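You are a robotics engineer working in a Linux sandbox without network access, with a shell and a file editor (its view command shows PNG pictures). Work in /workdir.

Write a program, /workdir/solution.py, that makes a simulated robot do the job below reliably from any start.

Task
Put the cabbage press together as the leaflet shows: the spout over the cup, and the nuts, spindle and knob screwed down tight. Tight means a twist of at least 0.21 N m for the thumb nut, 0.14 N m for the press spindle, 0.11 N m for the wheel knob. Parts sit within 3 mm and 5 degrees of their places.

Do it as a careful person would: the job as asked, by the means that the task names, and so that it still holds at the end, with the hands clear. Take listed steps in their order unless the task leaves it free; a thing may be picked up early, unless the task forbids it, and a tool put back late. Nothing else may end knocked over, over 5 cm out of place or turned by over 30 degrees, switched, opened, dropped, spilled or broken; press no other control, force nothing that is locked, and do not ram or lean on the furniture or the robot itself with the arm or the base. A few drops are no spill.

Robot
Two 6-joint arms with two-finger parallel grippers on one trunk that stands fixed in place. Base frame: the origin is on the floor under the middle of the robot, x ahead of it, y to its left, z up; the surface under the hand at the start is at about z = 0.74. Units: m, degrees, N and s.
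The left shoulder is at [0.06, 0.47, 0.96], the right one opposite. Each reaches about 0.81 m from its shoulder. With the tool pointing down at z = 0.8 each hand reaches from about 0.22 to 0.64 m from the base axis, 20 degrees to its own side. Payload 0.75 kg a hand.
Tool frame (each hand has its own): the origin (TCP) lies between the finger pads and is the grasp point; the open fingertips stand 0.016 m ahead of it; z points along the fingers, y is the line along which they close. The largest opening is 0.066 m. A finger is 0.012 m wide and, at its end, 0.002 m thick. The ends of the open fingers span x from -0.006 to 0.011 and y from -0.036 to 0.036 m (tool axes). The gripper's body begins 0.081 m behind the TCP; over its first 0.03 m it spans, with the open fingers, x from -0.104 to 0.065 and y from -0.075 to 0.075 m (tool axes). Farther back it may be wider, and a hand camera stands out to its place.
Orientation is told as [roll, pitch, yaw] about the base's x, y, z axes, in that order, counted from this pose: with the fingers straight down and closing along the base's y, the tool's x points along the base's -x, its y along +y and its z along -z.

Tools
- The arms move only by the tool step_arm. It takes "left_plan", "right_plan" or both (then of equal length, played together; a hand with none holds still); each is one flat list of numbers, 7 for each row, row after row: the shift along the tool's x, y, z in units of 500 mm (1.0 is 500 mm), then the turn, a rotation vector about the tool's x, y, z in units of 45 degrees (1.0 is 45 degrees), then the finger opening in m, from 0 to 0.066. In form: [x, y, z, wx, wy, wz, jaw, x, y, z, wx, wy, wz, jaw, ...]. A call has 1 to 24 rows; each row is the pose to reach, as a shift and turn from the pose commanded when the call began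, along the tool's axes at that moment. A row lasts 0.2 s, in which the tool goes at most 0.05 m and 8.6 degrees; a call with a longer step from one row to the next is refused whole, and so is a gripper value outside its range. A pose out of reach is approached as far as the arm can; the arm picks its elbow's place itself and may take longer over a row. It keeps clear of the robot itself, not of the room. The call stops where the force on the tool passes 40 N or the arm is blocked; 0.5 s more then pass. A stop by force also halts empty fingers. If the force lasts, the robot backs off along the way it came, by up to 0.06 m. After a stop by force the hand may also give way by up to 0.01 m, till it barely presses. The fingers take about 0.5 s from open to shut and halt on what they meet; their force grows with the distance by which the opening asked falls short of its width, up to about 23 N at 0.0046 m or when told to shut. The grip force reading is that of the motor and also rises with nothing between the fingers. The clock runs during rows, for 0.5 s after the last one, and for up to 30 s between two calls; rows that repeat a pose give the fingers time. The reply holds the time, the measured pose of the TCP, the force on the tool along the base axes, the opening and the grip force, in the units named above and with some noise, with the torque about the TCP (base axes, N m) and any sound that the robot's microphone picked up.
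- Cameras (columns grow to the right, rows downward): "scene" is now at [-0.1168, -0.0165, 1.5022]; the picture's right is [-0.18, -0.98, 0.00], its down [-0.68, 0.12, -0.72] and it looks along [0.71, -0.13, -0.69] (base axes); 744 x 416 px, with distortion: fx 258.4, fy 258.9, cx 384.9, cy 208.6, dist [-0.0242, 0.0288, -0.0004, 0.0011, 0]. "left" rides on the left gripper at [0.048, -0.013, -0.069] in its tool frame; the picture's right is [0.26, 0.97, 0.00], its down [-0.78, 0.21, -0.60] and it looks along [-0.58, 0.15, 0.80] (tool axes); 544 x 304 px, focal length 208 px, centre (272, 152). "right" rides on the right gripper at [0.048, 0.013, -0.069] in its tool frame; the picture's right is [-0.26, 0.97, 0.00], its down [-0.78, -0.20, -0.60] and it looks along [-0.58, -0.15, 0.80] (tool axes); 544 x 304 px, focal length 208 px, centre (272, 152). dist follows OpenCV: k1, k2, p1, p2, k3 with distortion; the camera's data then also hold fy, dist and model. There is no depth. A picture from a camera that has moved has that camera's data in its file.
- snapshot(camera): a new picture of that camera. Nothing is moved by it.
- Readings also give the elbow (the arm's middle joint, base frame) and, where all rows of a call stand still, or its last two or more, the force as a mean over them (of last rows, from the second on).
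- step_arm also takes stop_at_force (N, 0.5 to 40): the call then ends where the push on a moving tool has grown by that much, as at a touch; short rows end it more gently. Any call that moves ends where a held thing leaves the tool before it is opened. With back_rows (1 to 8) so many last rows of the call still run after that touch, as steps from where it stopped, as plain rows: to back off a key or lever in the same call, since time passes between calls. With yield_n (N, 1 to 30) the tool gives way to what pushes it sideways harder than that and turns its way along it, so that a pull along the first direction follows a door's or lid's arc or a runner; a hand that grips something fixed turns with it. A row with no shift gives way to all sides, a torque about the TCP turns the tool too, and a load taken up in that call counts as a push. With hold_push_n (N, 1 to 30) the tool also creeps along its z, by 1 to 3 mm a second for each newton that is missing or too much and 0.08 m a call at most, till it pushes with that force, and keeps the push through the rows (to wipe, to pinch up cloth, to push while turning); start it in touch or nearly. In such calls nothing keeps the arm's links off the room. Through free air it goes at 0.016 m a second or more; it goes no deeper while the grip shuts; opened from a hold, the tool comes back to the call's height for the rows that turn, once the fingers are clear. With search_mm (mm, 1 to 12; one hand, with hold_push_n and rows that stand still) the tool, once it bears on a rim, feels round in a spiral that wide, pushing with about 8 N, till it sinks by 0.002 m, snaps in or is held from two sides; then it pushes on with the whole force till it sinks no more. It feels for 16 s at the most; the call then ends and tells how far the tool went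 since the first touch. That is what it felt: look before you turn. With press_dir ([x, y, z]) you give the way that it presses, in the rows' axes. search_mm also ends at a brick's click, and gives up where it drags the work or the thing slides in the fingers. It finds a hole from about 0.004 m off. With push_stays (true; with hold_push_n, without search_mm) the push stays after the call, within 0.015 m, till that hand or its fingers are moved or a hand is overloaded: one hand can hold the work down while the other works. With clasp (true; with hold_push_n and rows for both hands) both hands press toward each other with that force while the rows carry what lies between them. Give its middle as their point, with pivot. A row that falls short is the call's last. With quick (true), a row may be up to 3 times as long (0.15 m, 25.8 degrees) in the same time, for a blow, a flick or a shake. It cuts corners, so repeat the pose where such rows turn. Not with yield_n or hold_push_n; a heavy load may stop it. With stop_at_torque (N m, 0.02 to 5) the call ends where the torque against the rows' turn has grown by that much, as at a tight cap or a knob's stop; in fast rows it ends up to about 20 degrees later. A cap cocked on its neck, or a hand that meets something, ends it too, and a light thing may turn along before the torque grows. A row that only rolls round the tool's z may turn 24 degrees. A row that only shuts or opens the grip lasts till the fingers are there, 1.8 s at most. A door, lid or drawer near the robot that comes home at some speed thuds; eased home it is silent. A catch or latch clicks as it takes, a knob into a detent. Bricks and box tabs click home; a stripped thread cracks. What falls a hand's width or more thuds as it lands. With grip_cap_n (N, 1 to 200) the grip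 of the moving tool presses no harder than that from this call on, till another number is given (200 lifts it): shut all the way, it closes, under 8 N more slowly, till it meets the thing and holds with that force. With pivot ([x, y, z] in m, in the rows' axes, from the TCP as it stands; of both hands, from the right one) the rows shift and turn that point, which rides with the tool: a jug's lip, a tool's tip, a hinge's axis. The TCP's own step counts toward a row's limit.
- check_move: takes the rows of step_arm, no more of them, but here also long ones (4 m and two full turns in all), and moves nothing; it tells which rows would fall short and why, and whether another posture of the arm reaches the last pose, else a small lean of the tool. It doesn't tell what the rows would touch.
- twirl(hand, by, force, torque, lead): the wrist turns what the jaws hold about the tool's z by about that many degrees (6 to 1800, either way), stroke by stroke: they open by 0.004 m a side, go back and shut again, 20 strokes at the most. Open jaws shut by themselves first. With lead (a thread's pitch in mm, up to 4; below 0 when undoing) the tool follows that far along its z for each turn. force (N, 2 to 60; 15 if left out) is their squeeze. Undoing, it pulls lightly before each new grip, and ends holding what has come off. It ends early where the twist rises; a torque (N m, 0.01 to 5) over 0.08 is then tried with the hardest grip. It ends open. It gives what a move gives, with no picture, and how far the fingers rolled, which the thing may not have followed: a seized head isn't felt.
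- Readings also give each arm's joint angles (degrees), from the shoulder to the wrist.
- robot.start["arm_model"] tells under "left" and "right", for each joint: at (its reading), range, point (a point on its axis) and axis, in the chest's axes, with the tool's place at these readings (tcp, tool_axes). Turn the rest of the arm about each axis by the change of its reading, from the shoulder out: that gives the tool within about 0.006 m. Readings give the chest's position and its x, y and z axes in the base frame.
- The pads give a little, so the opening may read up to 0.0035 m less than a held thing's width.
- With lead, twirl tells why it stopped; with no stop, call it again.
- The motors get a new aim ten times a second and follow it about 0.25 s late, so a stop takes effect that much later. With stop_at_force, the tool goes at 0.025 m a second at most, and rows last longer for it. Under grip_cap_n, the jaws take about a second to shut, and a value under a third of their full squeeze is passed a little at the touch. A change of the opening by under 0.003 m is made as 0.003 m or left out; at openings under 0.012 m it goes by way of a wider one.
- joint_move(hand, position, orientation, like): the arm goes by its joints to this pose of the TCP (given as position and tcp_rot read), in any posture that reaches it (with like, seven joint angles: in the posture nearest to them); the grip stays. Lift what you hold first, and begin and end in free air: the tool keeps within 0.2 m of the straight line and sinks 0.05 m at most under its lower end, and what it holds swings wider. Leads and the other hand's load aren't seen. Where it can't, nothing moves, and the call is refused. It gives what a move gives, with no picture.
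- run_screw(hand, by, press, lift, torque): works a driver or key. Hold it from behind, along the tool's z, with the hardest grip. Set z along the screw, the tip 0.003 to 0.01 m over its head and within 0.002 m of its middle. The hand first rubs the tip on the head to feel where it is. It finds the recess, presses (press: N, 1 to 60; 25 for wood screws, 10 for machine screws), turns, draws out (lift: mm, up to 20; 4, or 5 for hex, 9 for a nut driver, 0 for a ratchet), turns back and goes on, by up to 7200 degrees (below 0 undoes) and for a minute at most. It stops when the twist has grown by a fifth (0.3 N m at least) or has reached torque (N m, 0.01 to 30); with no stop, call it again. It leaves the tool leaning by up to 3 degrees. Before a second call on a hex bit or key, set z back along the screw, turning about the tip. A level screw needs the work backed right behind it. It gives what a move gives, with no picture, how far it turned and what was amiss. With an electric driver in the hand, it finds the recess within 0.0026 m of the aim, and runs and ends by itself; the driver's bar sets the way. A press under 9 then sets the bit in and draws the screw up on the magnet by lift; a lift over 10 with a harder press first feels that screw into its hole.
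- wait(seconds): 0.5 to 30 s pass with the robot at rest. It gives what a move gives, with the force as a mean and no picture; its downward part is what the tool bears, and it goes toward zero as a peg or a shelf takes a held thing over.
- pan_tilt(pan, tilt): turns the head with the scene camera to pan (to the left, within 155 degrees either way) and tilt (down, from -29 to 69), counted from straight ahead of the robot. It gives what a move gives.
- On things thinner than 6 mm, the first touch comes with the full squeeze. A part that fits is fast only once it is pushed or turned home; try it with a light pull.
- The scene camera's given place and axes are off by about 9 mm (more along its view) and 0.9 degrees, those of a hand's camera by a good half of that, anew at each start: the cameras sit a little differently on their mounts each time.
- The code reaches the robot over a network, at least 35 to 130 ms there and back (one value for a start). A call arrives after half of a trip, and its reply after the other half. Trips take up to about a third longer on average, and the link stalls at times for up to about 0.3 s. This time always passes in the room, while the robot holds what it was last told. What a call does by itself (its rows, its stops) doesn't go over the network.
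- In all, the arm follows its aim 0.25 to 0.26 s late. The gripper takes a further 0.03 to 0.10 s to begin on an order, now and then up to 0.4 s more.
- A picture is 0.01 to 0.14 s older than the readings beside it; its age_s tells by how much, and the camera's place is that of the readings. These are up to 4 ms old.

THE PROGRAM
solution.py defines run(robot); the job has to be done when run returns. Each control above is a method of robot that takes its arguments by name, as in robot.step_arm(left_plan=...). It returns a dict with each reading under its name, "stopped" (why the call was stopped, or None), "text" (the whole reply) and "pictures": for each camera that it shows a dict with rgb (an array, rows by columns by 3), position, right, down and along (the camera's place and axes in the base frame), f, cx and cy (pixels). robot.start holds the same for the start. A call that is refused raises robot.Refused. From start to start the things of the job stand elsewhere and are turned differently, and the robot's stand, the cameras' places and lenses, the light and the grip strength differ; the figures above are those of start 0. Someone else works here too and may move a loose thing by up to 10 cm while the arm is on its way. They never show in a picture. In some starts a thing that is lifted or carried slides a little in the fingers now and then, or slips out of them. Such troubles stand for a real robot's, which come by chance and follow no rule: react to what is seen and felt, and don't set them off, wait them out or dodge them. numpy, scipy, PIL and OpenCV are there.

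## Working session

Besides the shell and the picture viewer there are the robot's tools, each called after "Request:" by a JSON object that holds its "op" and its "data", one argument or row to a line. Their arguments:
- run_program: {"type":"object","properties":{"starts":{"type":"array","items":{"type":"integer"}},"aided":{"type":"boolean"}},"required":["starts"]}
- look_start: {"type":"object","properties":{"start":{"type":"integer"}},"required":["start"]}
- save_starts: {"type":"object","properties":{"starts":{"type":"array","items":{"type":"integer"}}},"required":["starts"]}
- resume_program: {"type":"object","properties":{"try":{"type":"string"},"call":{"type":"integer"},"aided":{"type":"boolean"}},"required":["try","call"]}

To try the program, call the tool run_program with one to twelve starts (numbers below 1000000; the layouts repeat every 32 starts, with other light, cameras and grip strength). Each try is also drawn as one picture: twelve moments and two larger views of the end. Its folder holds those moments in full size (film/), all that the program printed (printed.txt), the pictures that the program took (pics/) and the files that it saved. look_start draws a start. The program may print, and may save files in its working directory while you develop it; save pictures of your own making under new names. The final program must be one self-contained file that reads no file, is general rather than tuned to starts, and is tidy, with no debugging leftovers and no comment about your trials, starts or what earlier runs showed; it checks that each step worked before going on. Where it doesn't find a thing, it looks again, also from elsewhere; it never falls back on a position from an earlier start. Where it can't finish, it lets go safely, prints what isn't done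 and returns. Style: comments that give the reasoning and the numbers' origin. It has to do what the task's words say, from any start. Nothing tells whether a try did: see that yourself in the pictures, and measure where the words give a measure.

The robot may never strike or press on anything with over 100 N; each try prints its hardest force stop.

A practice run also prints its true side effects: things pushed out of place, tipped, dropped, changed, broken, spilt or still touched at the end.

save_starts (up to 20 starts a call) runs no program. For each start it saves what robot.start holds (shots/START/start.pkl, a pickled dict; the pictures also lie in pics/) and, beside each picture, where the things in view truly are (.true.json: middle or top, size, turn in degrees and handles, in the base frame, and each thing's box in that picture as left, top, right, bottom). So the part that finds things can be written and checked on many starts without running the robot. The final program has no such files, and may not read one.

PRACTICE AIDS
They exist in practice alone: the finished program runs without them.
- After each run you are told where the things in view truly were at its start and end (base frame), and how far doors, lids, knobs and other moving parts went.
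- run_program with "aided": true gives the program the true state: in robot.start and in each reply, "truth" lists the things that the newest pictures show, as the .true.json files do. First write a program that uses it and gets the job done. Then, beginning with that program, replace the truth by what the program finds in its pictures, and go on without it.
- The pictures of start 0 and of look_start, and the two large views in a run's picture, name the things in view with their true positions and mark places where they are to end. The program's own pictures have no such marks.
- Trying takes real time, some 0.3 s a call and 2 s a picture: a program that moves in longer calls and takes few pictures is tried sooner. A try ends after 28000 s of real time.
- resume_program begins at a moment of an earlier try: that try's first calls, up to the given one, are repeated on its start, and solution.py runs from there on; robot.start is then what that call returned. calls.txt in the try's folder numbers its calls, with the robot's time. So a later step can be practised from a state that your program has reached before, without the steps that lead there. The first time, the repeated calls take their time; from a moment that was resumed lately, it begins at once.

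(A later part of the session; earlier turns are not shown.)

View /workdir/runs/002_start1/pics/000_scene.png

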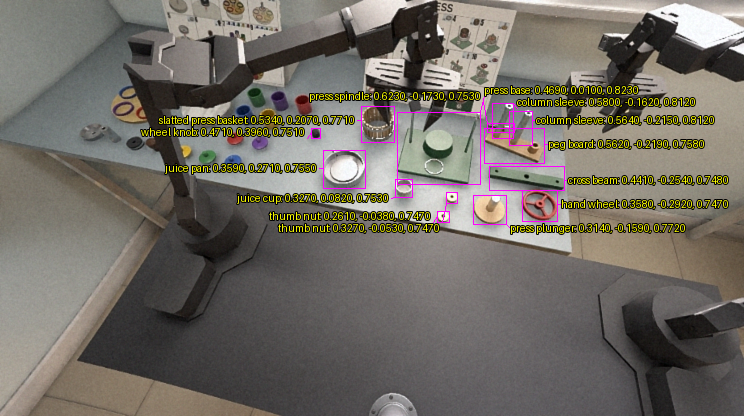

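```bash
cd /workdir; cat > lst.py <<'E'
import json,sys,glob
import numpy as np
names={}
for s in range(32):
    th={}
    for c in ['scene','left','right']:
        try: d=json.load(open(f'shots/{s}/pics/000_{c}.true.json'))
        except: continue
        for t in d['things']:
            th[(t['name'],tuple(t['centre']))]=t
    for k,t in th.items():
        names.setdefault(t['name'],[]).append((s,t))
for n,l in names.items():
    print(n)
    for s,t in l:
        print('   ',s,t['centre'],t['size'],t['yaw'],t['tilt'],t['foot_top_z'],{k:v for k,v in t.items() if k not in('name','centre','size','yaw','tilt','foot_top_z','box')})
E
python3 lst.py
```

```text
juice cup
    0 [0.361, -0.075, 0.753] [0.047, 0.047, 0.026] -97.0 0 [0.74, 0.766] {}
    1 [0.327, 0.082, 0.753] [0.047, 0.047, 0.026] 43.0 0 [0.74, 0.766] {}
    2 [0.323, 0.076, 0.753] [0.047, 0.047, 0.026] 69.0 0 [0.74, 0.766] {}
    3 [0.37, 0.115, 0.753] [0.047, 0.047, 0.026] 48.0 0 [0.74, 0.766] {}
    4 [0.296, 0.054, 0.753] [0.047, 0.047, 0.026] -116.0 0 [0.74, 0.766] {}
    5 [0.505, 0.445, 0.753] [0.047, 0.047, 0.026] -162.0 0 [0.74, 0.766] {}
    6 [0.558, 0.266, 0.753] [0.047, 0.047, 0.026] -135.0 0 [0.74, 0.766] {}
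    7 [0.356, 0.288, 0.753] [0.047, 0.047, 0.026] 63.0 0 [0.74, 0.766] {}
    8 [0.387, 0.176, 0.753] [0.047, 0.047, 0.026] -89.0 0 [0.74, 0.766] {}
    9 [0.435, 0.124, 0.753] [0.047, 0.047, 0.026] -89.0 0 [0.74, 0.766] {}
    10 [0.373, 0.158, 0.753] [0.047, 0.047, 0.026] -159.0 0 [0.74, 0.766] {}
    11 [0.372, 0.115, 0.753] [0.047, 0.047, 0.026] 5.0 0 [0.74, 0.766] {}
    12 [0.381, 0.105, 0.753] [0.047, 0.047, 0.026] 119.0 0 [0.74, 0.766] {}
    13 [0.324, 0.163, 0.753] [0.047, 0.047, 0.026] 47.0 0 [0.74, 0.766] {}
    14 [0.313, 0.199, 0.753] [0.047, 0.047, 0.026] -102.0 0 [0.74, 0.766] {}
    15 [0.298, 0.052, 0.753] [0.047, 0.047, 0.026] 64.0 0 [0.74, 0.766] {}
    16 [0.328, 0.093, 0.753] [0.047, 0.047, 0.026] -81.0 0 [0.74, 0.766] {}
    17 [0.439, 0.105, 0.753] [0.047, 0.047, 0.026] -97.0 0 [0.74, 0.766] {}
    18 [0.384, 0.304, 0.753] [0.047, 0.047, 0.026] -72.0 0 [0.74, 0.766] {}
    19 [0.366, 0.15, 0.753] [0.047, 0.047, 0.026] -74.0 0 [0.74, 0.766] {}
juice pan
    0 [0.408, 0.36, 0.755] [0.12, 0.139, 0.03] 159.0 0 [0.74, 0.77] {}
    1 [0.359, 0.271, 0.755] [0.12, 0.139, 0.03] 130.0 0 [0.74, 0.77] {}
    2 [0.383, 0.302, 0.755] [0.12, 0.139, 0.03] -107.0 0 [0.74, 0.77] {}
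    3 [0.4, 0.262, 0.755] [0.12, 0.139, 0.03] 3.0 0 [0.74, 0.77] {}
    4 [0.354, 0.288, 0.755] [0.12, 0.139, 0.03] -68.0 0 [0.74, 0.77] {}
    5 [0.456, 0.321, 0.755] [0.12, 0.139, 0.03] -74.0 0 [0.74, 0.77] {}
    6 [0.43, 0.257, 0.755] [0.12, 0.139, 0.03] 6.0 0 [0.74, 0.77] {}
    7 [0.335, 0.474, 0.755] [0.12, 0.139, 0.03] -17.0 0 [0.74, 0.77] {}
    8 [0.334, 0.328, 0.755] [0.12, 0.139, 0.03] 175.0 0 [0.74, 0.77] {}
    9 [0.479, 0.301, 0.755] [0.12, 0.139, 0.03] -71.0 0 [0.74, 0.77] {}
    10 [0.413, 0.306, 0.755] [0.12, 0.139, 0.03] -174.0 0 [0.74, 0.77] {}
    11 [0.401, 0.311, 0.755] [0.12, 0.139, 0.03] -65.0 0 [0.74, 0.77] {}
    12 [0.456, 0.335, 0.755] [0.12, 0.139, 0.03] -89.0 0 [0.74, 0.77] {}
    13 [0.325, 0.408, 0.755] [0.12, 0.139, 0.03] 169.0 0 [0.74, 0.77] {}
    14 [0.356, 0.321, 0.755] [0.12, 0.139, 0.03] 3.0 0 [0.74, 0.77] {}
    15 [0.393, 0.332, 0.755] [0.12, 0.139, 0.03] 91.0 0 [0.74, 0.77] {}
    16 [0.382, 0.231, 0.755] [0.12, 0.139, 0.03] -106.0 0 [0.74, 0.77] {}
    17 [0.419, 0.272, 0.755] [0.12, 0.139, 0.03] 99.0 0 [0.74, 0.77] {}
    18 [0.407, 0.535, 0.755] [0.12, 0.139, 0.03] -137.0 0 [0.74, 0.77] {}
    19 [0.409, 0.345, 0.755] [0.12, 0.139, 0.03] 43.0 0 [0.74, 0.77] {}
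slatted press basket
    0 [0.629, 0.366, 0.771] [0.099, 0.099, 0.062] -71.0 0 [0.74, 0.802] {}
    1 [0.534, 0.207, 0.771] [0.099, 0.099, 0.062] -111.0 0 [0.74, 0.802] {}
    2 [0.436, 0.493, 0.771] [0.099, 0.099, 0.062] 7.0 0 [0.74, 0.802] {}
    3 [0.603, 0.343, 0.771] [0.099, 0.099, 0.062] -138.0 0 [0.74, 0.802] {}
    4 [0.582, 0.32, 0.771] [0.099, 0.099, 0.062] -174.0 0 [0.74, 0.802] {}
    5 [0.714, 0.435, 0.771] [0.099, 0.099, 0.062] 30.0 0 [0.74, 0.802] {}
    6 [0.666, 0.41, 0.771] [0.099, 0.099, 0.062] -131.0 0 [0.74, 0.802] {}
    7 [0.497, 0.325, 0.771] [0.099, 0.099, 0.062] 174.0 0 [0.74, 0.802] {}
    8 [0.539, 0.34, 0.771] [0.099, 0.099, 0.062] 2.0 0 [0.74, 0.802] {}
    9 [0.654, 0.167, 0.771] [0.099, 0.099, 0.062] 55.0 0 [0.74, 0.802] {}
    10 [0.573, 0.197, 0.771] [0.099, 0.099, 0.062] -82.0 0 [0.74, 0.802] {}
    11 [0.573, 0.346, 0.771] [0.099, 0.099, 0.062] 94.0 0 [0.74, 0.802] {}
    12 [0.626, 0.316, 0.771] [0.099, 0.099, 0.062] 12.0 0 [0.74, 0.802] {}
    13 [0.539, 0.392, 0.771] [0.099, 0.099, 0.062] -90.0 0 [0.74, 0.802] {}
    14 [0.558, 0.307, 0.771] [0.099, 0.099, 0.062] 52.0 0 [0.74, 0.802] {}
    15 [0.543, 0.364, 0.771] [0.099, 0.099, 0.062] 18.0 0 [0.74, 0.802] {}
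    16 [0.561, 0.264, 0.771] [0.099, 0.099, 0.062] -9.0 0 [0.74, 0.802] {}
    17 [0.609, 0.207, 0.771] [0.099, 0.099, 0.062] -84.0 0 [0.74, 0.802] {}
    18 [0.594, 0.37, 0.771] [0.099, 0.099, 0.062] 31.0 0 [0.74, 0.802] {}
    19 [0.578, 0.327, 0.771] [0.099, 0.099, 0.062] 96.0 0 [0.74, 0.802] {}
press plunger
    0 [0.376, -0.202, 0.772] [0.084, 0.084, 0.065] -165.0 0 [0.74, 0.805] {}
    1 [0.314, -0.159, 0.772] [0.084, 0.084, 0.065] -13.0 0 [0.74, 0.805] {}
    2 [0.302, -0.124, 0.772] [0.084, 0.084, 0.065] 69.0 0 [0.74, 0.805] {}
    3 [0.395, -0.165, 0.772] [0.084, 0.084, 0.065] -167.0 0 [0.74, 0.805] {}
    4 [0.356, -0.138, 0.772] [0.084, 0.084, 0.065] -10.0 0 [0.74, 0.805] {}
    5 [0.404, 0.093, 0.772] [0.084, 0.084, 0.065] -77.0 0 [0.74, 0.805] {}
    6 [0.414, -0.148, 0.772] [0.084, 0.084, 0.065] 75.0 0 [0.74, 0.805] {}
    7 [0.276, -0.071, 0.772] [0.084, 0.084, 0.065] -90.0 0 [0.74, 0.805] {}
    8 [0.401, -0.095, 0.772] [0.084, 0.084, 0.065] 112.0 0 [0.74, 0.805] {}
    9 [0.466, -0.247, 0.772] [0.084, 0.084, 0.065] 174.0 0 [0.74, 0.805] {}
    10 [0.379, -0.185, 0.772] [0.084, 0.084, 0.065] -91.0 0 [0.74, 0.805] {}
    11 [0.382, -0.097, 0.772] [0.084, 0.084, 0.065] -84.0 0 [0.74, 0.805] {}
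    12 [0.424, -0.072, 0.772] [0.084, 0.084, 0.065] -110.0 0 [0.74, 0.805] {}
    13 [0.317, -0.015, 0.772] [0.084, 0.084, 0.065] 2.0 0 [0.74, 0.805] {}
    14 [0.319, -0.117, 0.772] [0.084, 0.084, 0.065] -30.0 0 [0.74, 0.805] {}
    15 [0.367, -0.109, 0.772] [0.084, 0.084, 0.065] -85.0 0 [0.74, 0.805] {}
    16 [0.352, -0.192, 0.772] [0.084, 0.084, 0.065] -92.0 0 [0.74, 0.805] {}
    17 [0.42, -0.117, 0.772] [0.084, 0.084, 0.065] 6.0 0 [0.74, 0.805] {}
    18 [0.391, -0.021, 0.772] [0.084, 0.084, 0.065] -97.0 0 [0.74, 0.805] {}
    19 [0.41, -0.077, 0.772] [0.084, 0.084, 0.065] 171.0 0 [0.74, 0.805] {}
column sleeve
    0 [0.653, -0.147, 0.812] [0.02, 0.02, 0.121] -104.0 0 [0.752, 0.873] {}
    0 [0.639, -0.201, 0.812] [0.02, 0.02, 0.121] -104.0 0 [0.752, 0.873] {}
    1 [0.58, -0.162, 0.812] [0.02, 0.02, 0.121] -107.0 0 [0.752, 0.873] {}
    1 [0.564, -0.215, 0.812] [0.02, 0.02, 0.121] -107.0 0 [0.752, 0.873] {}
    2 [0.533, -0.114, 0.812] [0.02, 0.02, 0.121] -84.0 0 [0.752, 0.873] {}
    2 [0.539, -0.169, 0.812] [0.02, 0.02, 0.121] -84.0 0 [0.752, 0.873] {}
    3 [0.657, -0.132, 0.812] [0.02, 0.02, 0.121] -92.0 0 [0.752, 0.873] {}
    3 [0.656, -0.187, 0.812] [0.02, 0.02, 0.121] -92.0 0 [0.752, 0.873] {}
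    4 [0.535, -0.154, 0.812] [0.02, 0.02, 0.121] -68.0 0 [0.752, 0.873] {}
    4 [0.556, -0.205, 0.812] [0.02, 0.02, 0.121] -68.0 0 [0.752, 0.873] {}
    5 [0.657, -0.06, 0.812] [0.02, 0.02, 0.121] -95.0 0 [0.752, 0.873] {}
    5 [0.652, -0.115, 0.812] [0.02, 0.02, 0.121] -95.0 0 [0.752, 0.873] {}
    6 [0.704, -0.151, 0.812] [0.02, 0.02, 0.121] -99.0 0 [0.752, 0.873] {}
    6 [0.695, -0.205, 0.812] [0.02, 0.02, 0.121] -99.0 0 [0.752, 0.873] {}
    7 [0.506, -0.073, 0.812] [0.02, 0.02, 0.121] -83.0 0 [0.752, 0.873] {}
    7 [0.513, -0.128, 0.812] [0.02, 0.02, 0.121] -83.0 0 [0.752, 0.873] {}
    8 [0.649, -0.064, 0.812] [0.02, 0.02, 0.121] -126.0 0 [0.752, 0.873] {}
    8 [0.617, -0.108, 0.812] [0.02, 0.02, 0.121] -126.0 0 [0.752, 0.873] {}
    9 [0.669, -0.237, 0.812] [0.02, 0.02, 0.121] -107.0 0 [0.752, 0.873] {}
    9 [0.652, -0.29, 0.812] [0.02, 0.02, 0.121] -107.0 0 [0.752, 0.873] {}
    10 [0.605, -0.187, 0.812] [0.02, 0.02, 0.121] -89.0 0 [0.752, 0.873] {}
    10 [0.606, -0.242, 0.812] [0.02, 0.02, 0.121] -89.0 0 [0.752, 0.873] {}
    11 [0.619, -0.083, 0.812] [0.02, 0.02, 0.121] -89.0 0 [0.752, 0.873] {}
    11 [0.62, -0.138, 0.812] [0.02, 0.02, 0.121] -89.0 0 [0.752, 0.873] {}
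    12 [0.615, -0.09, 0.812] [0.02, 0.02, 0.121] -90.0 0 [0.752, 0.873] {}
    12 [0.615, -0.145, 0.812] [0.02, 0.02, 0.121] -90.0 0 [0.752, 0.873] {}
    13 [0.604, -0.05, 0.812] [0.02, 0.02, 0.121] -97.0 0 [0.752, 0.873] {}
    13 [0.598, -0.105, 0.812] [0.02, 0.02, 0.121] -97.0 0 [0.752, 0.873] {}
    14 [0.578, -0.108, 0.812] [0.02, 0.02, 0.121] -91.0 0 [0.752, 0.873] {}
    14 [0.576, -0.163, 0.812] [0.02, 0.02, 0.121] -91.0 0 [0.752, 0.873] {}
    15 [0.57, -0.115, 0.812] [0.02, 0.02, 0.121] -90.0 0 [0.752, 0.873] {}
    15 [0.57, -0.17, 0.812] [0.02, 0.02, 0.121] -90.0 0 [0.752, 0.873] {}
    16 [0.587, -0.193, 0.812] [0.02, 0.02, 0.121] -84.0 0 [0.752, 0.873] {}
    16 [0.593, -0.247, 0.812] [0.02, 0.02, 0.121] -84.0 0 [0.752, 0.873] {}
    17 [0.644, -0.165, 0.812] [0.02, 0.02, 0.121] -64.0 0 [0.752, 0.873] {}
    17 [0.668, -0.214, 0.812] [0.02, 0.02, 0.121] -64.0 0 [0.752, 0.873] {}
    18 [0.612, -0.01, 0.812] [0.02, 0.02, 0.121] -101.0 0 [0.752, 0.873] {}
    18 [0.601, -0.064, 0.812] [0.02, 0.02, 0.121] -101.0 0 [0.752, 0.873] {}
    19 [0.613, -0.052, 0.812] [0.02, 0.02, 0.121] -76.0 0 [0.752, 0.873] {}
    19 [0.627, -0.105, 0.812] [0.02, 0.02, 0.121] -76.0 0 [0.752, 0.873] {}
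cross beam
    0 [0.5, -0.238, 0.748] [0.206, 0.032, 0.016] -69.0 0 [0.74, 0.756] {}
    1 [0.441, -0.254, 0.748] [0.206, 0.032, 0.016] -90.0 0 [0.74, 0.756] {}
    2 [0.467, -0.202, 0.748] [0.206, 0.032, 0.016] -89.0 0 [0.74, 0.756] {}
    3 [0.568, -0.248, 0.748] [0.206, 0.032, 0.016] -98.0 0 [0.74, 0.756] {}
    4 [0.46, -0.195, 0.748] [0.206, 0.032, 0.016] -91.0 0 [0.74, 0.756] {}
    5 [0.524, -0.15, 0.748] [0.206, 0.032, 0.016] -79.0 0 [0.74, 0.756] {}
    6 [0.568, -0.178, 0.748] [0.206, 0.032, 0.016] -95.0 0 [0.74, 0.756] {}
    7 [0.367, -0.142, 0.748] [0.206, 0.032, 0.016] -93.0 0 [0.74, 0.756] {}
    8 [0.499, -0.148, 0.748] [0.206, 0.032, 0.016] -92.0 0 [0.74, 0.756] {}
    9 [0.555, -0.285, 0.748] [0.206, 0.032, 0.016] -85.0 0 [0.74, 0.756] {}
    10 [0.525, -0.247, 0.748] [0.206, 0.032, 0.016] -94.0 0 [0.74, 0.756] {}
    11 [0.498, -0.146, 0.748] [0.206, 0.032, 0.016] -79.0 0 [0.74, 0.756] {}
    12 [0.542, -0.148, 0.748] [0.206, 0.032, 0.016] -96.0 0 [0.74, 0.756] {}
    13 [0.422, -0.15, 0.748] [0.206, 0.032, 0.016] -90.0 0 [0.74, 0.756] {}
    14 [0.512, -0.173, 0.748] [0.206, 0.032, 0.016] -89.0 0 [0.74, 0.756] {}
    15 [0.46, -0.185, 0.748] [0.206, 0.032, 0.016] -90.0 0 [0.74, 0.756] {}
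    16 [0.448, -0.245, 0.748] [0.206, 0.032, 0.016] -86.0 0 [0.74, 0.756] {}
    17 [0.559, -0.233, 0.748] [0.206, 0.032, 0.016] -82.0 0 [0.74, 0.756] {}
    18 [0.489, -0.083, 0.748] [0.206, 0.032, 0.016] -82.0 0 [0.74, 0.756] {}
    19 [0.508, -0.122, 0.748] [0.206, 0.032, 0.016] -97.0 0 [0.74, 0.756] {}
hand wheel
    0 [0.366, -0.335, 0.747] [0.092, 0.092, 0.014] 2.0 0 [0.74, 0.754] {}
    1 [0.358, -0.292, 0.747] [0.092, 0.092, 0.014] 90.0 0 [0.74, 0.754] {}
    2 [0.347, -0.295, 0.747] [0.092, 0.092, 0.014] 163.0 0 [0.74, 0.754] {}
    3 [0.412, -0.302, 0.747] [0.092, 0.092, 0.014] -90.0 0 [0.74, 0.754] {}
    4 [0.335, -0.252, 0.747] [0.092, 0.092, 0.014] -91.0 0 [0.74, 0.754] {}
    5 [0.408, -0.166, 0.747] [0.092, 0.092, 0.014] -99.0 0 [0.74, 0.754] {}
    6 [0.41, -0.279, 0.747] [0.092, 0.092, 0.014] 13.0 0 [0.74, 0.754] {}
    7 [0.269, -0.186, 0.747] [0.092, 0.092, 0.014] -107.0 0 [0.74, 0.754] {}
    8 [0.404, -0.251, 0.747] [0.092, 0.092, 0.014] -172.0 0 [0.74, 0.754] {}
    9 [0.419, -0.382, 0.747] [0.092, 0.092, 0.014] -138.0 0 [0.74, 0.754] {}
    10 [0.401, -0.313, 0.747] [0.092, 0.092, 0.014] -54.0 0 [0.74, 0.754] {}
    11 [0.4, -0.211, 0.747] [0.092, 0.092, 0.014] -92.0 0 [0.74, 0.754] {}
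    12 [0.435, -0.212, 0.747] [0.092, 0.092, 0.014] -165.0 0 [0.74, 0.754] {}
    13 [0.328, -0.184, 0.747] [0.092, 0.092, 0.014] -108.0 0 [0.74, 0.754] {}
    14 [0.387, -0.245, 0.747] [0.092, 0.092, 0.014] -101.0 0 [0.74, 0.754] {}
    15 [0.37, -0.269, 0.747] [0.092, 0.092, 0.014] -9.0 0 [0.74, 0.754] {}
    16 [0.321, -0.309, 0.747] [0.092, 0.092, 0.014] 11.0 0 [0.74, 0.754] {}
    17 [0.44, -0.3, 0.747] [0.092, 0.092, 0.014] -81.0 0 [0.74, 0.754] {}
    18 [0.352, -0.156, 0.747] [0.092, 0.092, 0.014] -4.0 0 [0.74, 0.754] {}
    19 [0.36, -0.2, 0.747] [0.092, 0.092, 0.014] -101.0 0 [0.74, 0.754] {}
thumb nut
    0 [0.382, 0.149, 0.747] [0.029, 0.028, 0.015] -89.0 0 [0.74, 0.755] {}
    0 [0.388, 0.076, 0.747] [0.029, 0.028, 0.015] 41.0 0 [0.74, 0.755] {}
    1 [0.261, -0.038, 0.747] [0.029, 0.028, 0.015] 67.0 0 [0.74, 0.755] {}
    1 [0.327, -0.053, 0.747] [0.029, 0.028, 0.015] -167.0 0 [0.74, 0.755] {}
    2 [0.396, -0.146, 0.747] [0.029, 0.028, 0.015] -96.0 0 [0.74, 0.755] {}
    2 [0.307, -0.015, 0.747] [0.029, 0.028, 0.015] 118.0 0 [0.74, 0.755] {}
    3 [0.539, 0.171, 0.747] [0.029, 0.028, 0.015] -154.0 0 [0.74, 0.755] {}
    3 [0.364, 0.023, 0.747] [0.029, 0.028, 0.015] -172.0 0 [0.74, 0.755] {}
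    4 [0.309, -0.013, 0.747] [0.029, 0.028, 0.015] 164.0 0 [0.74, 0.755] {}
    4 [0.271, -0.129, 0.747] [0.029, 0.028, 0.015] 134.0 0 [0.74, 0.755] {}
    5 [0.395, 0.208, 0.747] [0.029, 0.028, 0.015] 144.0 0 [0.74, 0.755] {}
    5 [0.371, 0.008, 0.747] [0.029, 0.028, 0.015] -156.0 0 [0.74, 0.755] {}
    6 [0.693, 0.152, 0.747] [0.029, 0.028, 0.015] 89.0 0 [0.74, 0.755] {}
    6 [0.506, -0.199, 0.747] [0.029, 0.028, 0.015] -167.0 0 [0.74, 0.755] {}
    7 [0.559, 0.132, 0.747] [0.029, 0.028, 0.015] 41.0 0 [0.74, 0.755] {}
    7 [0.244, 0.024, 0.747] [0.029, 0.028, 0.015] -93.0 0 [0.74, 0.755] {}
    8 [0.383, 0.099, 0.747] [0.029, 0.028, 0.015] 24.0 0 [0.74, 0.755] {}
    8 [0.657, 0.173, 0.747] [0.029, 0.028, 0.015] -3.0 0 [0.74, 0.755] {}
    9 [0.421, -0.098, 0.747] [0.029, 0.028, 0.015] -84.0 0 [0.74, 0.755] {}
    9 [0.42, -0.04, 0.747] [0.029, 0.028, 0.015] 30.0 0 [0.74, 0.755] {}
    10 [0.378, -0.005, 0.747] [0.029, 0.028, 0.015] -65.0 0 [0.74, 0.755] {}
    10 [0.331, -0.093, 0.747] [0.029, 0.028, 0.015] 94.0 0 [0.74, 0.755] {}
    11 [0.395, -0.016, 0.747] [0.029, 0.028, 0.015] 150.0 0 [0.74, 0.755] {}
    11 [0.343, 0.052, 0.747] [0.029, 0.028, 0.015] 104.0 0 [0.74, 0.755] {}
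    12 [0.32, -0.199, 0.747] [0.029, 0.028, 0.015] -21.0 0 [0.74, 0.755] {}
    12 [0.372, 0.037, 0.747] [0.029, 0.028, 0.015] 160.0 0 [0.74, 0.755] {}
    13 [0.378, 0.266, 0.747] [0.029, 0.028, 0.015] 83.0 0 [0.74, 0.755] {}
    13 [0.478, -0.165, 0.747] [0.029, 0.028, 0.015] -165.0 0 [0.74, 0.755] {}
    14 [0.295, -0.222, 0.747] [0.029, 0.028, 0.015] 55.0 0 [0.74, 0.755] {}
    14 [0.263, 0.019, 0.747] [0.029, 0.028, 0.015] 86.0 0 [0.74, 0.755] {}
    15 [0.281, -0.145, 0.747] [0.029, 0.028, 0.015] 47.0 0 [0.74, 0.755] {}
    15 [0.515, 0.239, 0.747] [0.029, 0.028, 0.015] 102.0 0 [0.74, 0.755] {}
    16 [0.272, -0.064, 0.747] [0.029, 0.028, 0.015] -3.0 0 [0.74, 0.755] {}
    16 [0.51, -0.164, 0.747] [0.029, 0.028, 0.015] 22.0 0 [0.74, 0.755] {}
    17 [0.432, -0.011, 0.747] [0.029, 0.028, 0.015] -101.0 0 [0.74, 0.755] {}
    17 [0.37, -0.024, 0.747] [0.029, 0.028, 0.015] 71.0 0 [0.74, 0.755] {}
    18 [0.338, 0.189, 0.747] [0.029, 0.028, 0.015] 9.0 0 [0.74, 0.755] {}
    18 [0.308, -0.012, 0.747] [0.029, 0.028, 0.015] -68.0 0 [0.74, 0.755] {}
    19 [0.31, 0.212, 0.747] [0.029, 0.028, 0.015] 164.0 0 [0.74, 0.755] {}
    19 [0.677, 0.189, 0.747] [0.029, 0.028, 0.015] 155.0 0 [0.74, 0.755] {}
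press spindle
    0 [0.635, -0.054, 0.756] [0.028, 0.028, 0.082] -15.0 99 [0.735, 0.777] {}
    1 [0.623, -0.173, 0.753] [0.028, 0.028, 0.082] 24.0 80 [0.729, 0.777] {}
    2 [0.599, -0.207, 0.753] [0.028, 0.028, 0.082] -100.0 80 [0.729, 0.777] {}
    3 [0.674, -0.355, 0.754] [0.028, 0.028, 0.082] 29.0 90 [0.74, 0.768] {}
    4 [0.338, -0.222, 0.759] [0.028, 0.028, 0.082] 123.0 90 [0.739, 0.778] {}
    5 [0.616, -0.232, 0.753] [0.028, 0.028, 0.082] -172.0 80 [0.729, 0.777] {}
    6 [0.478, -0.29, 0.753] [0.028, 0.028, 0.082] -15.0 80 [0.727, 0.78] {}
    7 [0.593, -0.195, 0.753] [0.028, 0.028, 0.082] 23.0 80 [0.727, 0.78] {}
    8 [0.595, -0.023, 0.754] [0.028, 0.028, 0.082] 112.0 80 [0.731, 0.777] {}
    9 [0.649, -0.414, 0.754] [0.028, 0.028, 0.082] -68.0 90 [0.734, 0.773] {}
    10 [0.327, -0.064, 0.754] [0.028, 0.028, 0.082] 98.0 90 [0.734, 0.773] {}
    11 [0.707, -0.194, 0.754] [0.028, 0.028, 0.082] -110.0 90 [0.74, 0.768] {}
    12 [0.672, -0.194, 0.756] [0.028, 0.028, 0.082] 8.0 97 [0.737, 0.774] {}
    13 [0.515, -0.261, 0.754] [0.028, 0.028, 0.082] -104.0 90 [0.74, 0.768] {}
    14 [0.372, -0.263, 0.761] [0.028, 0.028, 0.082] 30.0 80 [0.735, 0.787] {}
    15 [0.512, -0.078, 0.754] [0.028, 0.028, 0.082] -133.0 90 [0.74, 0.768] {}
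    16 [0.337, -0.065, 0.753] [0.028, 0.028, 0.082] 163.0 80 [0.729, 0.777] {}
    17 [0.755, -0.297, 0.753] [0.028, 0.028, 0.082] -55.0 80 [0.729, 0.777] {}
    18 [0.366, -0.142, 0.758] [0.028, 0.028, 0.082] 11.0 94 [0.736, 0.779] {}
    19 [0.339, -0.117, 0.754] [0.028, 0.028, 0.082] 112.0 90 [0.733, 0.774] {}
wheel knob
    0 [0.654, 0.228, 0.751] [0.026, 0.025, 0.023] -4.0 0 [0.74, 0.763] {}
    1 [0.471, 0.396, 0.751] [0.026, 0.025, 0.023] -175.0 0 [0.74, 0.763] {}
    2 [0.302, 0.176, 0.751] [0.026, 0.025, 0.023] 77.0 0 [0.74, 0.763] {}
    3 [0.42, 0.424, 0.751] [0.026, 0.025, 0.023] -162.0 0 [0.74, 0.763] {}
    4 [0.327, 0.422, 0.751] [0.026, 0.025, 0.023] 62.0 0 [0.74, 0.763] {}
    5 [0.687, 0.301, 0.751] [0.026, 0.025, 0.023] 149.0 0 [0.74, 0.763] {}
    6 [0.438, 0.486, 0.751] [0.026, 0.025, 0.023] 110.0 0 [0.74, 0.763] {}
    7 [0.266, 0.339, 0.751] [0.026, 0.025, 0.023] 47.0 0 [0.74, 0.763] {}
    8 [0.535, 0.419, 0.751] [0.026, 0.025, 0.023] 179.0 0 [0.74, 0.763] {}
    9 [0.656, 0.278, 0.751] [0.026, 0.025, 0.023] 77.0 0 [0.74, 0.763] {}
    10 [0.515, 0.341, 0.751] [0.026, 0.025, 0.023] 125.0 0 [0.74, 0.763] {}
    11 [0.362, 0.192, 0.751] [0.026, 0.025, 0.023] -125.0 0 [0.74, 0.763] {}
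    12 [0.438, 0.544, 0.751] [0.026, 0.025, 0.023] -128.0 0 [0.74, 0.763] {}
    13 [0.478, 0.493, 0.751] [0.026, 0.025, 0.023] 57.0 0 [0.74, 0.763] {}
    14 [0.483, 0.418, 0.751] [0.026, 0.025, 0.023] -54.0 0 [0.74, 0.763] {}
    15 [0.626, 0.269, 0.751] [0.026, 0.025, 0.023] 97.0 0 [0.74, 0.763] {}
    16 [0.333, 0.365, 0.751] [0.026, 0.025, 0.023] -98.0 0 [0.74, 0.763] {}
    17 [0.713, 0.285, 0.751] [0.026, 0.025, 0.023] 104.0 0 [0.74, 0.763] {}
    18 [0.634, 0.503, 0.751] [0.026, 0.025, 0.023] 44.0 0 [0.74, 0.763] {}
    19 [0.67, 0.286, 0.751] [0.026, 0.025, 0.023] 117.0 0 [0.74, 0.763] {}
press base
    0 [0.519, 0.01, 0.823] [0.21, 0.172, 0.167] -90.0 0 [0.74, 0.907] {}
    1 [0.469, 0.01, 0.823] [0.21, 0.172, 0.167] -90.0 0 [0.74, 0.907] {}
    2 [0.469, 0.06, 0.823] [0.21, 0.172, 0.167] -90.0 0 [0.74, 0.907] {}
    3 [0.519, 0.01, 0.823] [0.21, 0.172, 0.167] -90.0 0 [0.74, 0.907] {}
    4 [0.469, 0.06, 0.823] [0.21, 0.172, 0.167] -90.0 0 [0.74, 0.907] {}
    5 [0.569, 0.11, 0.823] [0.21, 0.172, 0.167] -90.0 0 [0.74, 0.907] {}
    6 [0.569, 0.06, 0.823] [0.21, 0.172, 0.167] -90.0 0 [0.74, 0.907] {}
    7 [0.419, 0.11, 0.823] [0.21, 0.172, 0.167] -90.0 0 [0.74, 0.907] {}
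    8 [0.519, 0.11, 0.823] [0.21, 0.172, 0.167] -90.0 0 [0.74, 0.907] {}
    9 [0.569, -0.04, 0.823] [0.21, 0.172, 0.167] -90.0 0 [0.74, 0.907] {}
    10 [0.519, 0.01, 0.823] [0.21, 0.172, 0.167] -90.0 0 [0.74, 0.907] {}
    11 [0.519, 0.11, 0.823] [0.21, 0.172, 0.167] -90.0 0 [0.74, 0.907] {}
    12 [0.519, 0.11, 0.823] [0.21, 0.172, 0.167] -90.0 0 [0.74, 0.907] {}
    13 [0.469, 0.11, 0.823] [0.21, 0.172, 0.167] -90.0 0 [0.74, 0.907] {}
    14 [0.469, 0.06, 0.823] [0.21, 0.172, 0.167] -90.0 0 [0.74, 0.907] {}
    15 [0.469, 0.06, 0.823] [0.21, 0.172, 0.167] -90.0 0 [0.74, 0.907] {}
    16 [0.469, 0.01, 0.823] [0.21, 0.172, 0.167] -90.0 0 [0.74, 0.907] {}
    17 [0.569, 0.01, 0.823] [0.21, 0.172, 0.167] -90.0 0 [0.74, 0.907] {}
    18 [0.519, 0.16, 0.823] [0.21, 0.172, 0.167] -90.0 0 [0.74, 0.907] {}
    19 [0.519, 0.11, 0.823] [0.21, 0.172, 0.167] -90.0 0 [0.74, 0.907] {}
peg board
    0 [0.638, -0.206, 0.758] [0.17, 0.06, 0.036] -104.0 0 [0.74, 0.776] {}
    1 [0.562, -0.219, 0.758] [0.17, 0.06, 0.036] -107.0 0 [0.74, 0.776] {}
    2 [0.54, -0.174, 0.758] [0.17, 0.06, 0.036] -84.0 0 [0.74, 0.776] {}
    3 [0.655, -0.192, 0.758] [0.17, 0.06, 0.036] -92.0 0 [0.74, 0.776] {}
    4 [0.558, -0.209, 0.758] [0.17, 0.06, 0.036] -68.0 0 [0.74, 0.776] {}
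    5 [0.652, -0.12, 0.758] [0.17, 0.06, 0.036] -95.0 0 [0.74, 0.776] {}
    6 [0.695, -0.21, 0.758] [0.17, 0.06, 0.036] -99.0 0 [0.74, 0.776] {}
    7 [0.514, -0.133, 0.758] [0.17, 0.06, 0.036] -83.0 0 [0.74, 0.776] {}
    8 [0.614, -0.112, 0.758] [0.17, 0.06, 0.036] -126.0 0 [0.74, 0.776] {}
    10 [0.606, -0.247, 0.758] [0.17, 0.06, 0.036] -89.0 0 [0.74, 0.776] {}
    11 [0.62, -0.143, 0.758] [0.17, 0.06, 0.036] -89.0 0 [0.74, 0.776] {}
    13 [0.597, -0.11, 0.758] [0.17, 0.06, 0.036] -97.0 0 [0.74, 0.776] {}
    14 [0.576, -0.168, 0.758] [0.17, 0.06, 0.036] -91.0 0 [0.74, 0.776] {}
    15 [0.57, -0.175, 0.758] [0.17, 0.06, 0.036] -90.0 0 [0.74, 0.776] {}
    16 [0.593, -0.252, 0.758] [0.17, 0.06, 0.036] -84.0 0 [0.74, 0.776] {}
    17 [0.67, -0.219, 0.758] [0.17, 0.06, 0.036] -64.0 0 [0.74, 0.776] {}
press leaflet
    3 [0.816, 0.011, 0.873] [0.42, 0.193, 0.265] -93.0 0 [0.74, 1.005] {}
    4 [0.73, 0.004, 0.873] [0.42, 0.193, 0.265] -90.0 0 [0.74, 1.005] {}
    7 [0.706, 0.134, 0.873] [0.42, 0.193, 0.265] -91.0 0 [0.74, 1.005] {}
    16 [0.737, 0.075, 0.873] [0.42, 0.193, 0.265] -90.0 0 [0.74, 1.005] {}
red dip pot
    7 [0.52, 0.57, 0.762] [0.048, 0.048, 0.044] -90.0 0 [0.74, 0.784] {}
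    18 [0.62, 0.62, 0.762] [0.048, 0.048, 0.044] -90.0 0 [0.74, 0.784] {}
purple pot lid
    18 [0.447, 0.705, 0.755] [0.05, 0.05, 0.03] -90.0 0 [0.74, 0.77] {}
yellow dip pot
    18 [0.535, 0.705, 0.762] [0.048, 0.048, 0.044] -90.0 0 [0.74, 0.784] {}
```

Request:
{"op": "save_starts", "data": {
  "starts": [20,21,22,23,24,25,26,27,28,29,30,31]
}}

```text
shots/20: start.pkl, pics/000_scene.true.json, pics/000_right.true.json, pics/000_left.true.json
shots/21: start.pkl, pics/000_scene.true.json, pics/000_right.true.json, pics/000_left.true.json
shots/22: start.pkl, pics/000_scene.true.json, pics/000_right.true.json, pics/000_left.true.json
shots/23: start.pkl, pics/000_scene.true.json, pics/000_right.true.json, pics/000_left.true.json
shots/24: start.pkl, pics/000_scene.true.json, pics/000_right.true.json, pics/000_left.true.json
shots/25: start.pkl, pics/000_scene.true.json, pics/000_right.true.json, pics/000_left.true.json
shots/26: start.pkl, pics/000_scene.true.json, pics/000_right.true.json, pics/000_left.true.json
shots/27: start.pkl, pics/000_scene.true.json, pics/000_right.true.json, pics/000_left.true.json
shots/28: start.pkl, pics/000_scene.true.json, pics/000_right.true.json, pics/000_left.true.json
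shots/29: start.pkl, pics/000_scene.true.json, pics/000_right.true.json, pics/000_left.true.json
shots/30: start.pkl, pics/000_scene.true.json, pics/000_right.true.json, pics/000_left.true.json
shots/31: start.pkl, pics/000_scene.true.json, pics/000_right.true.json, pics/000_left.true.json
```

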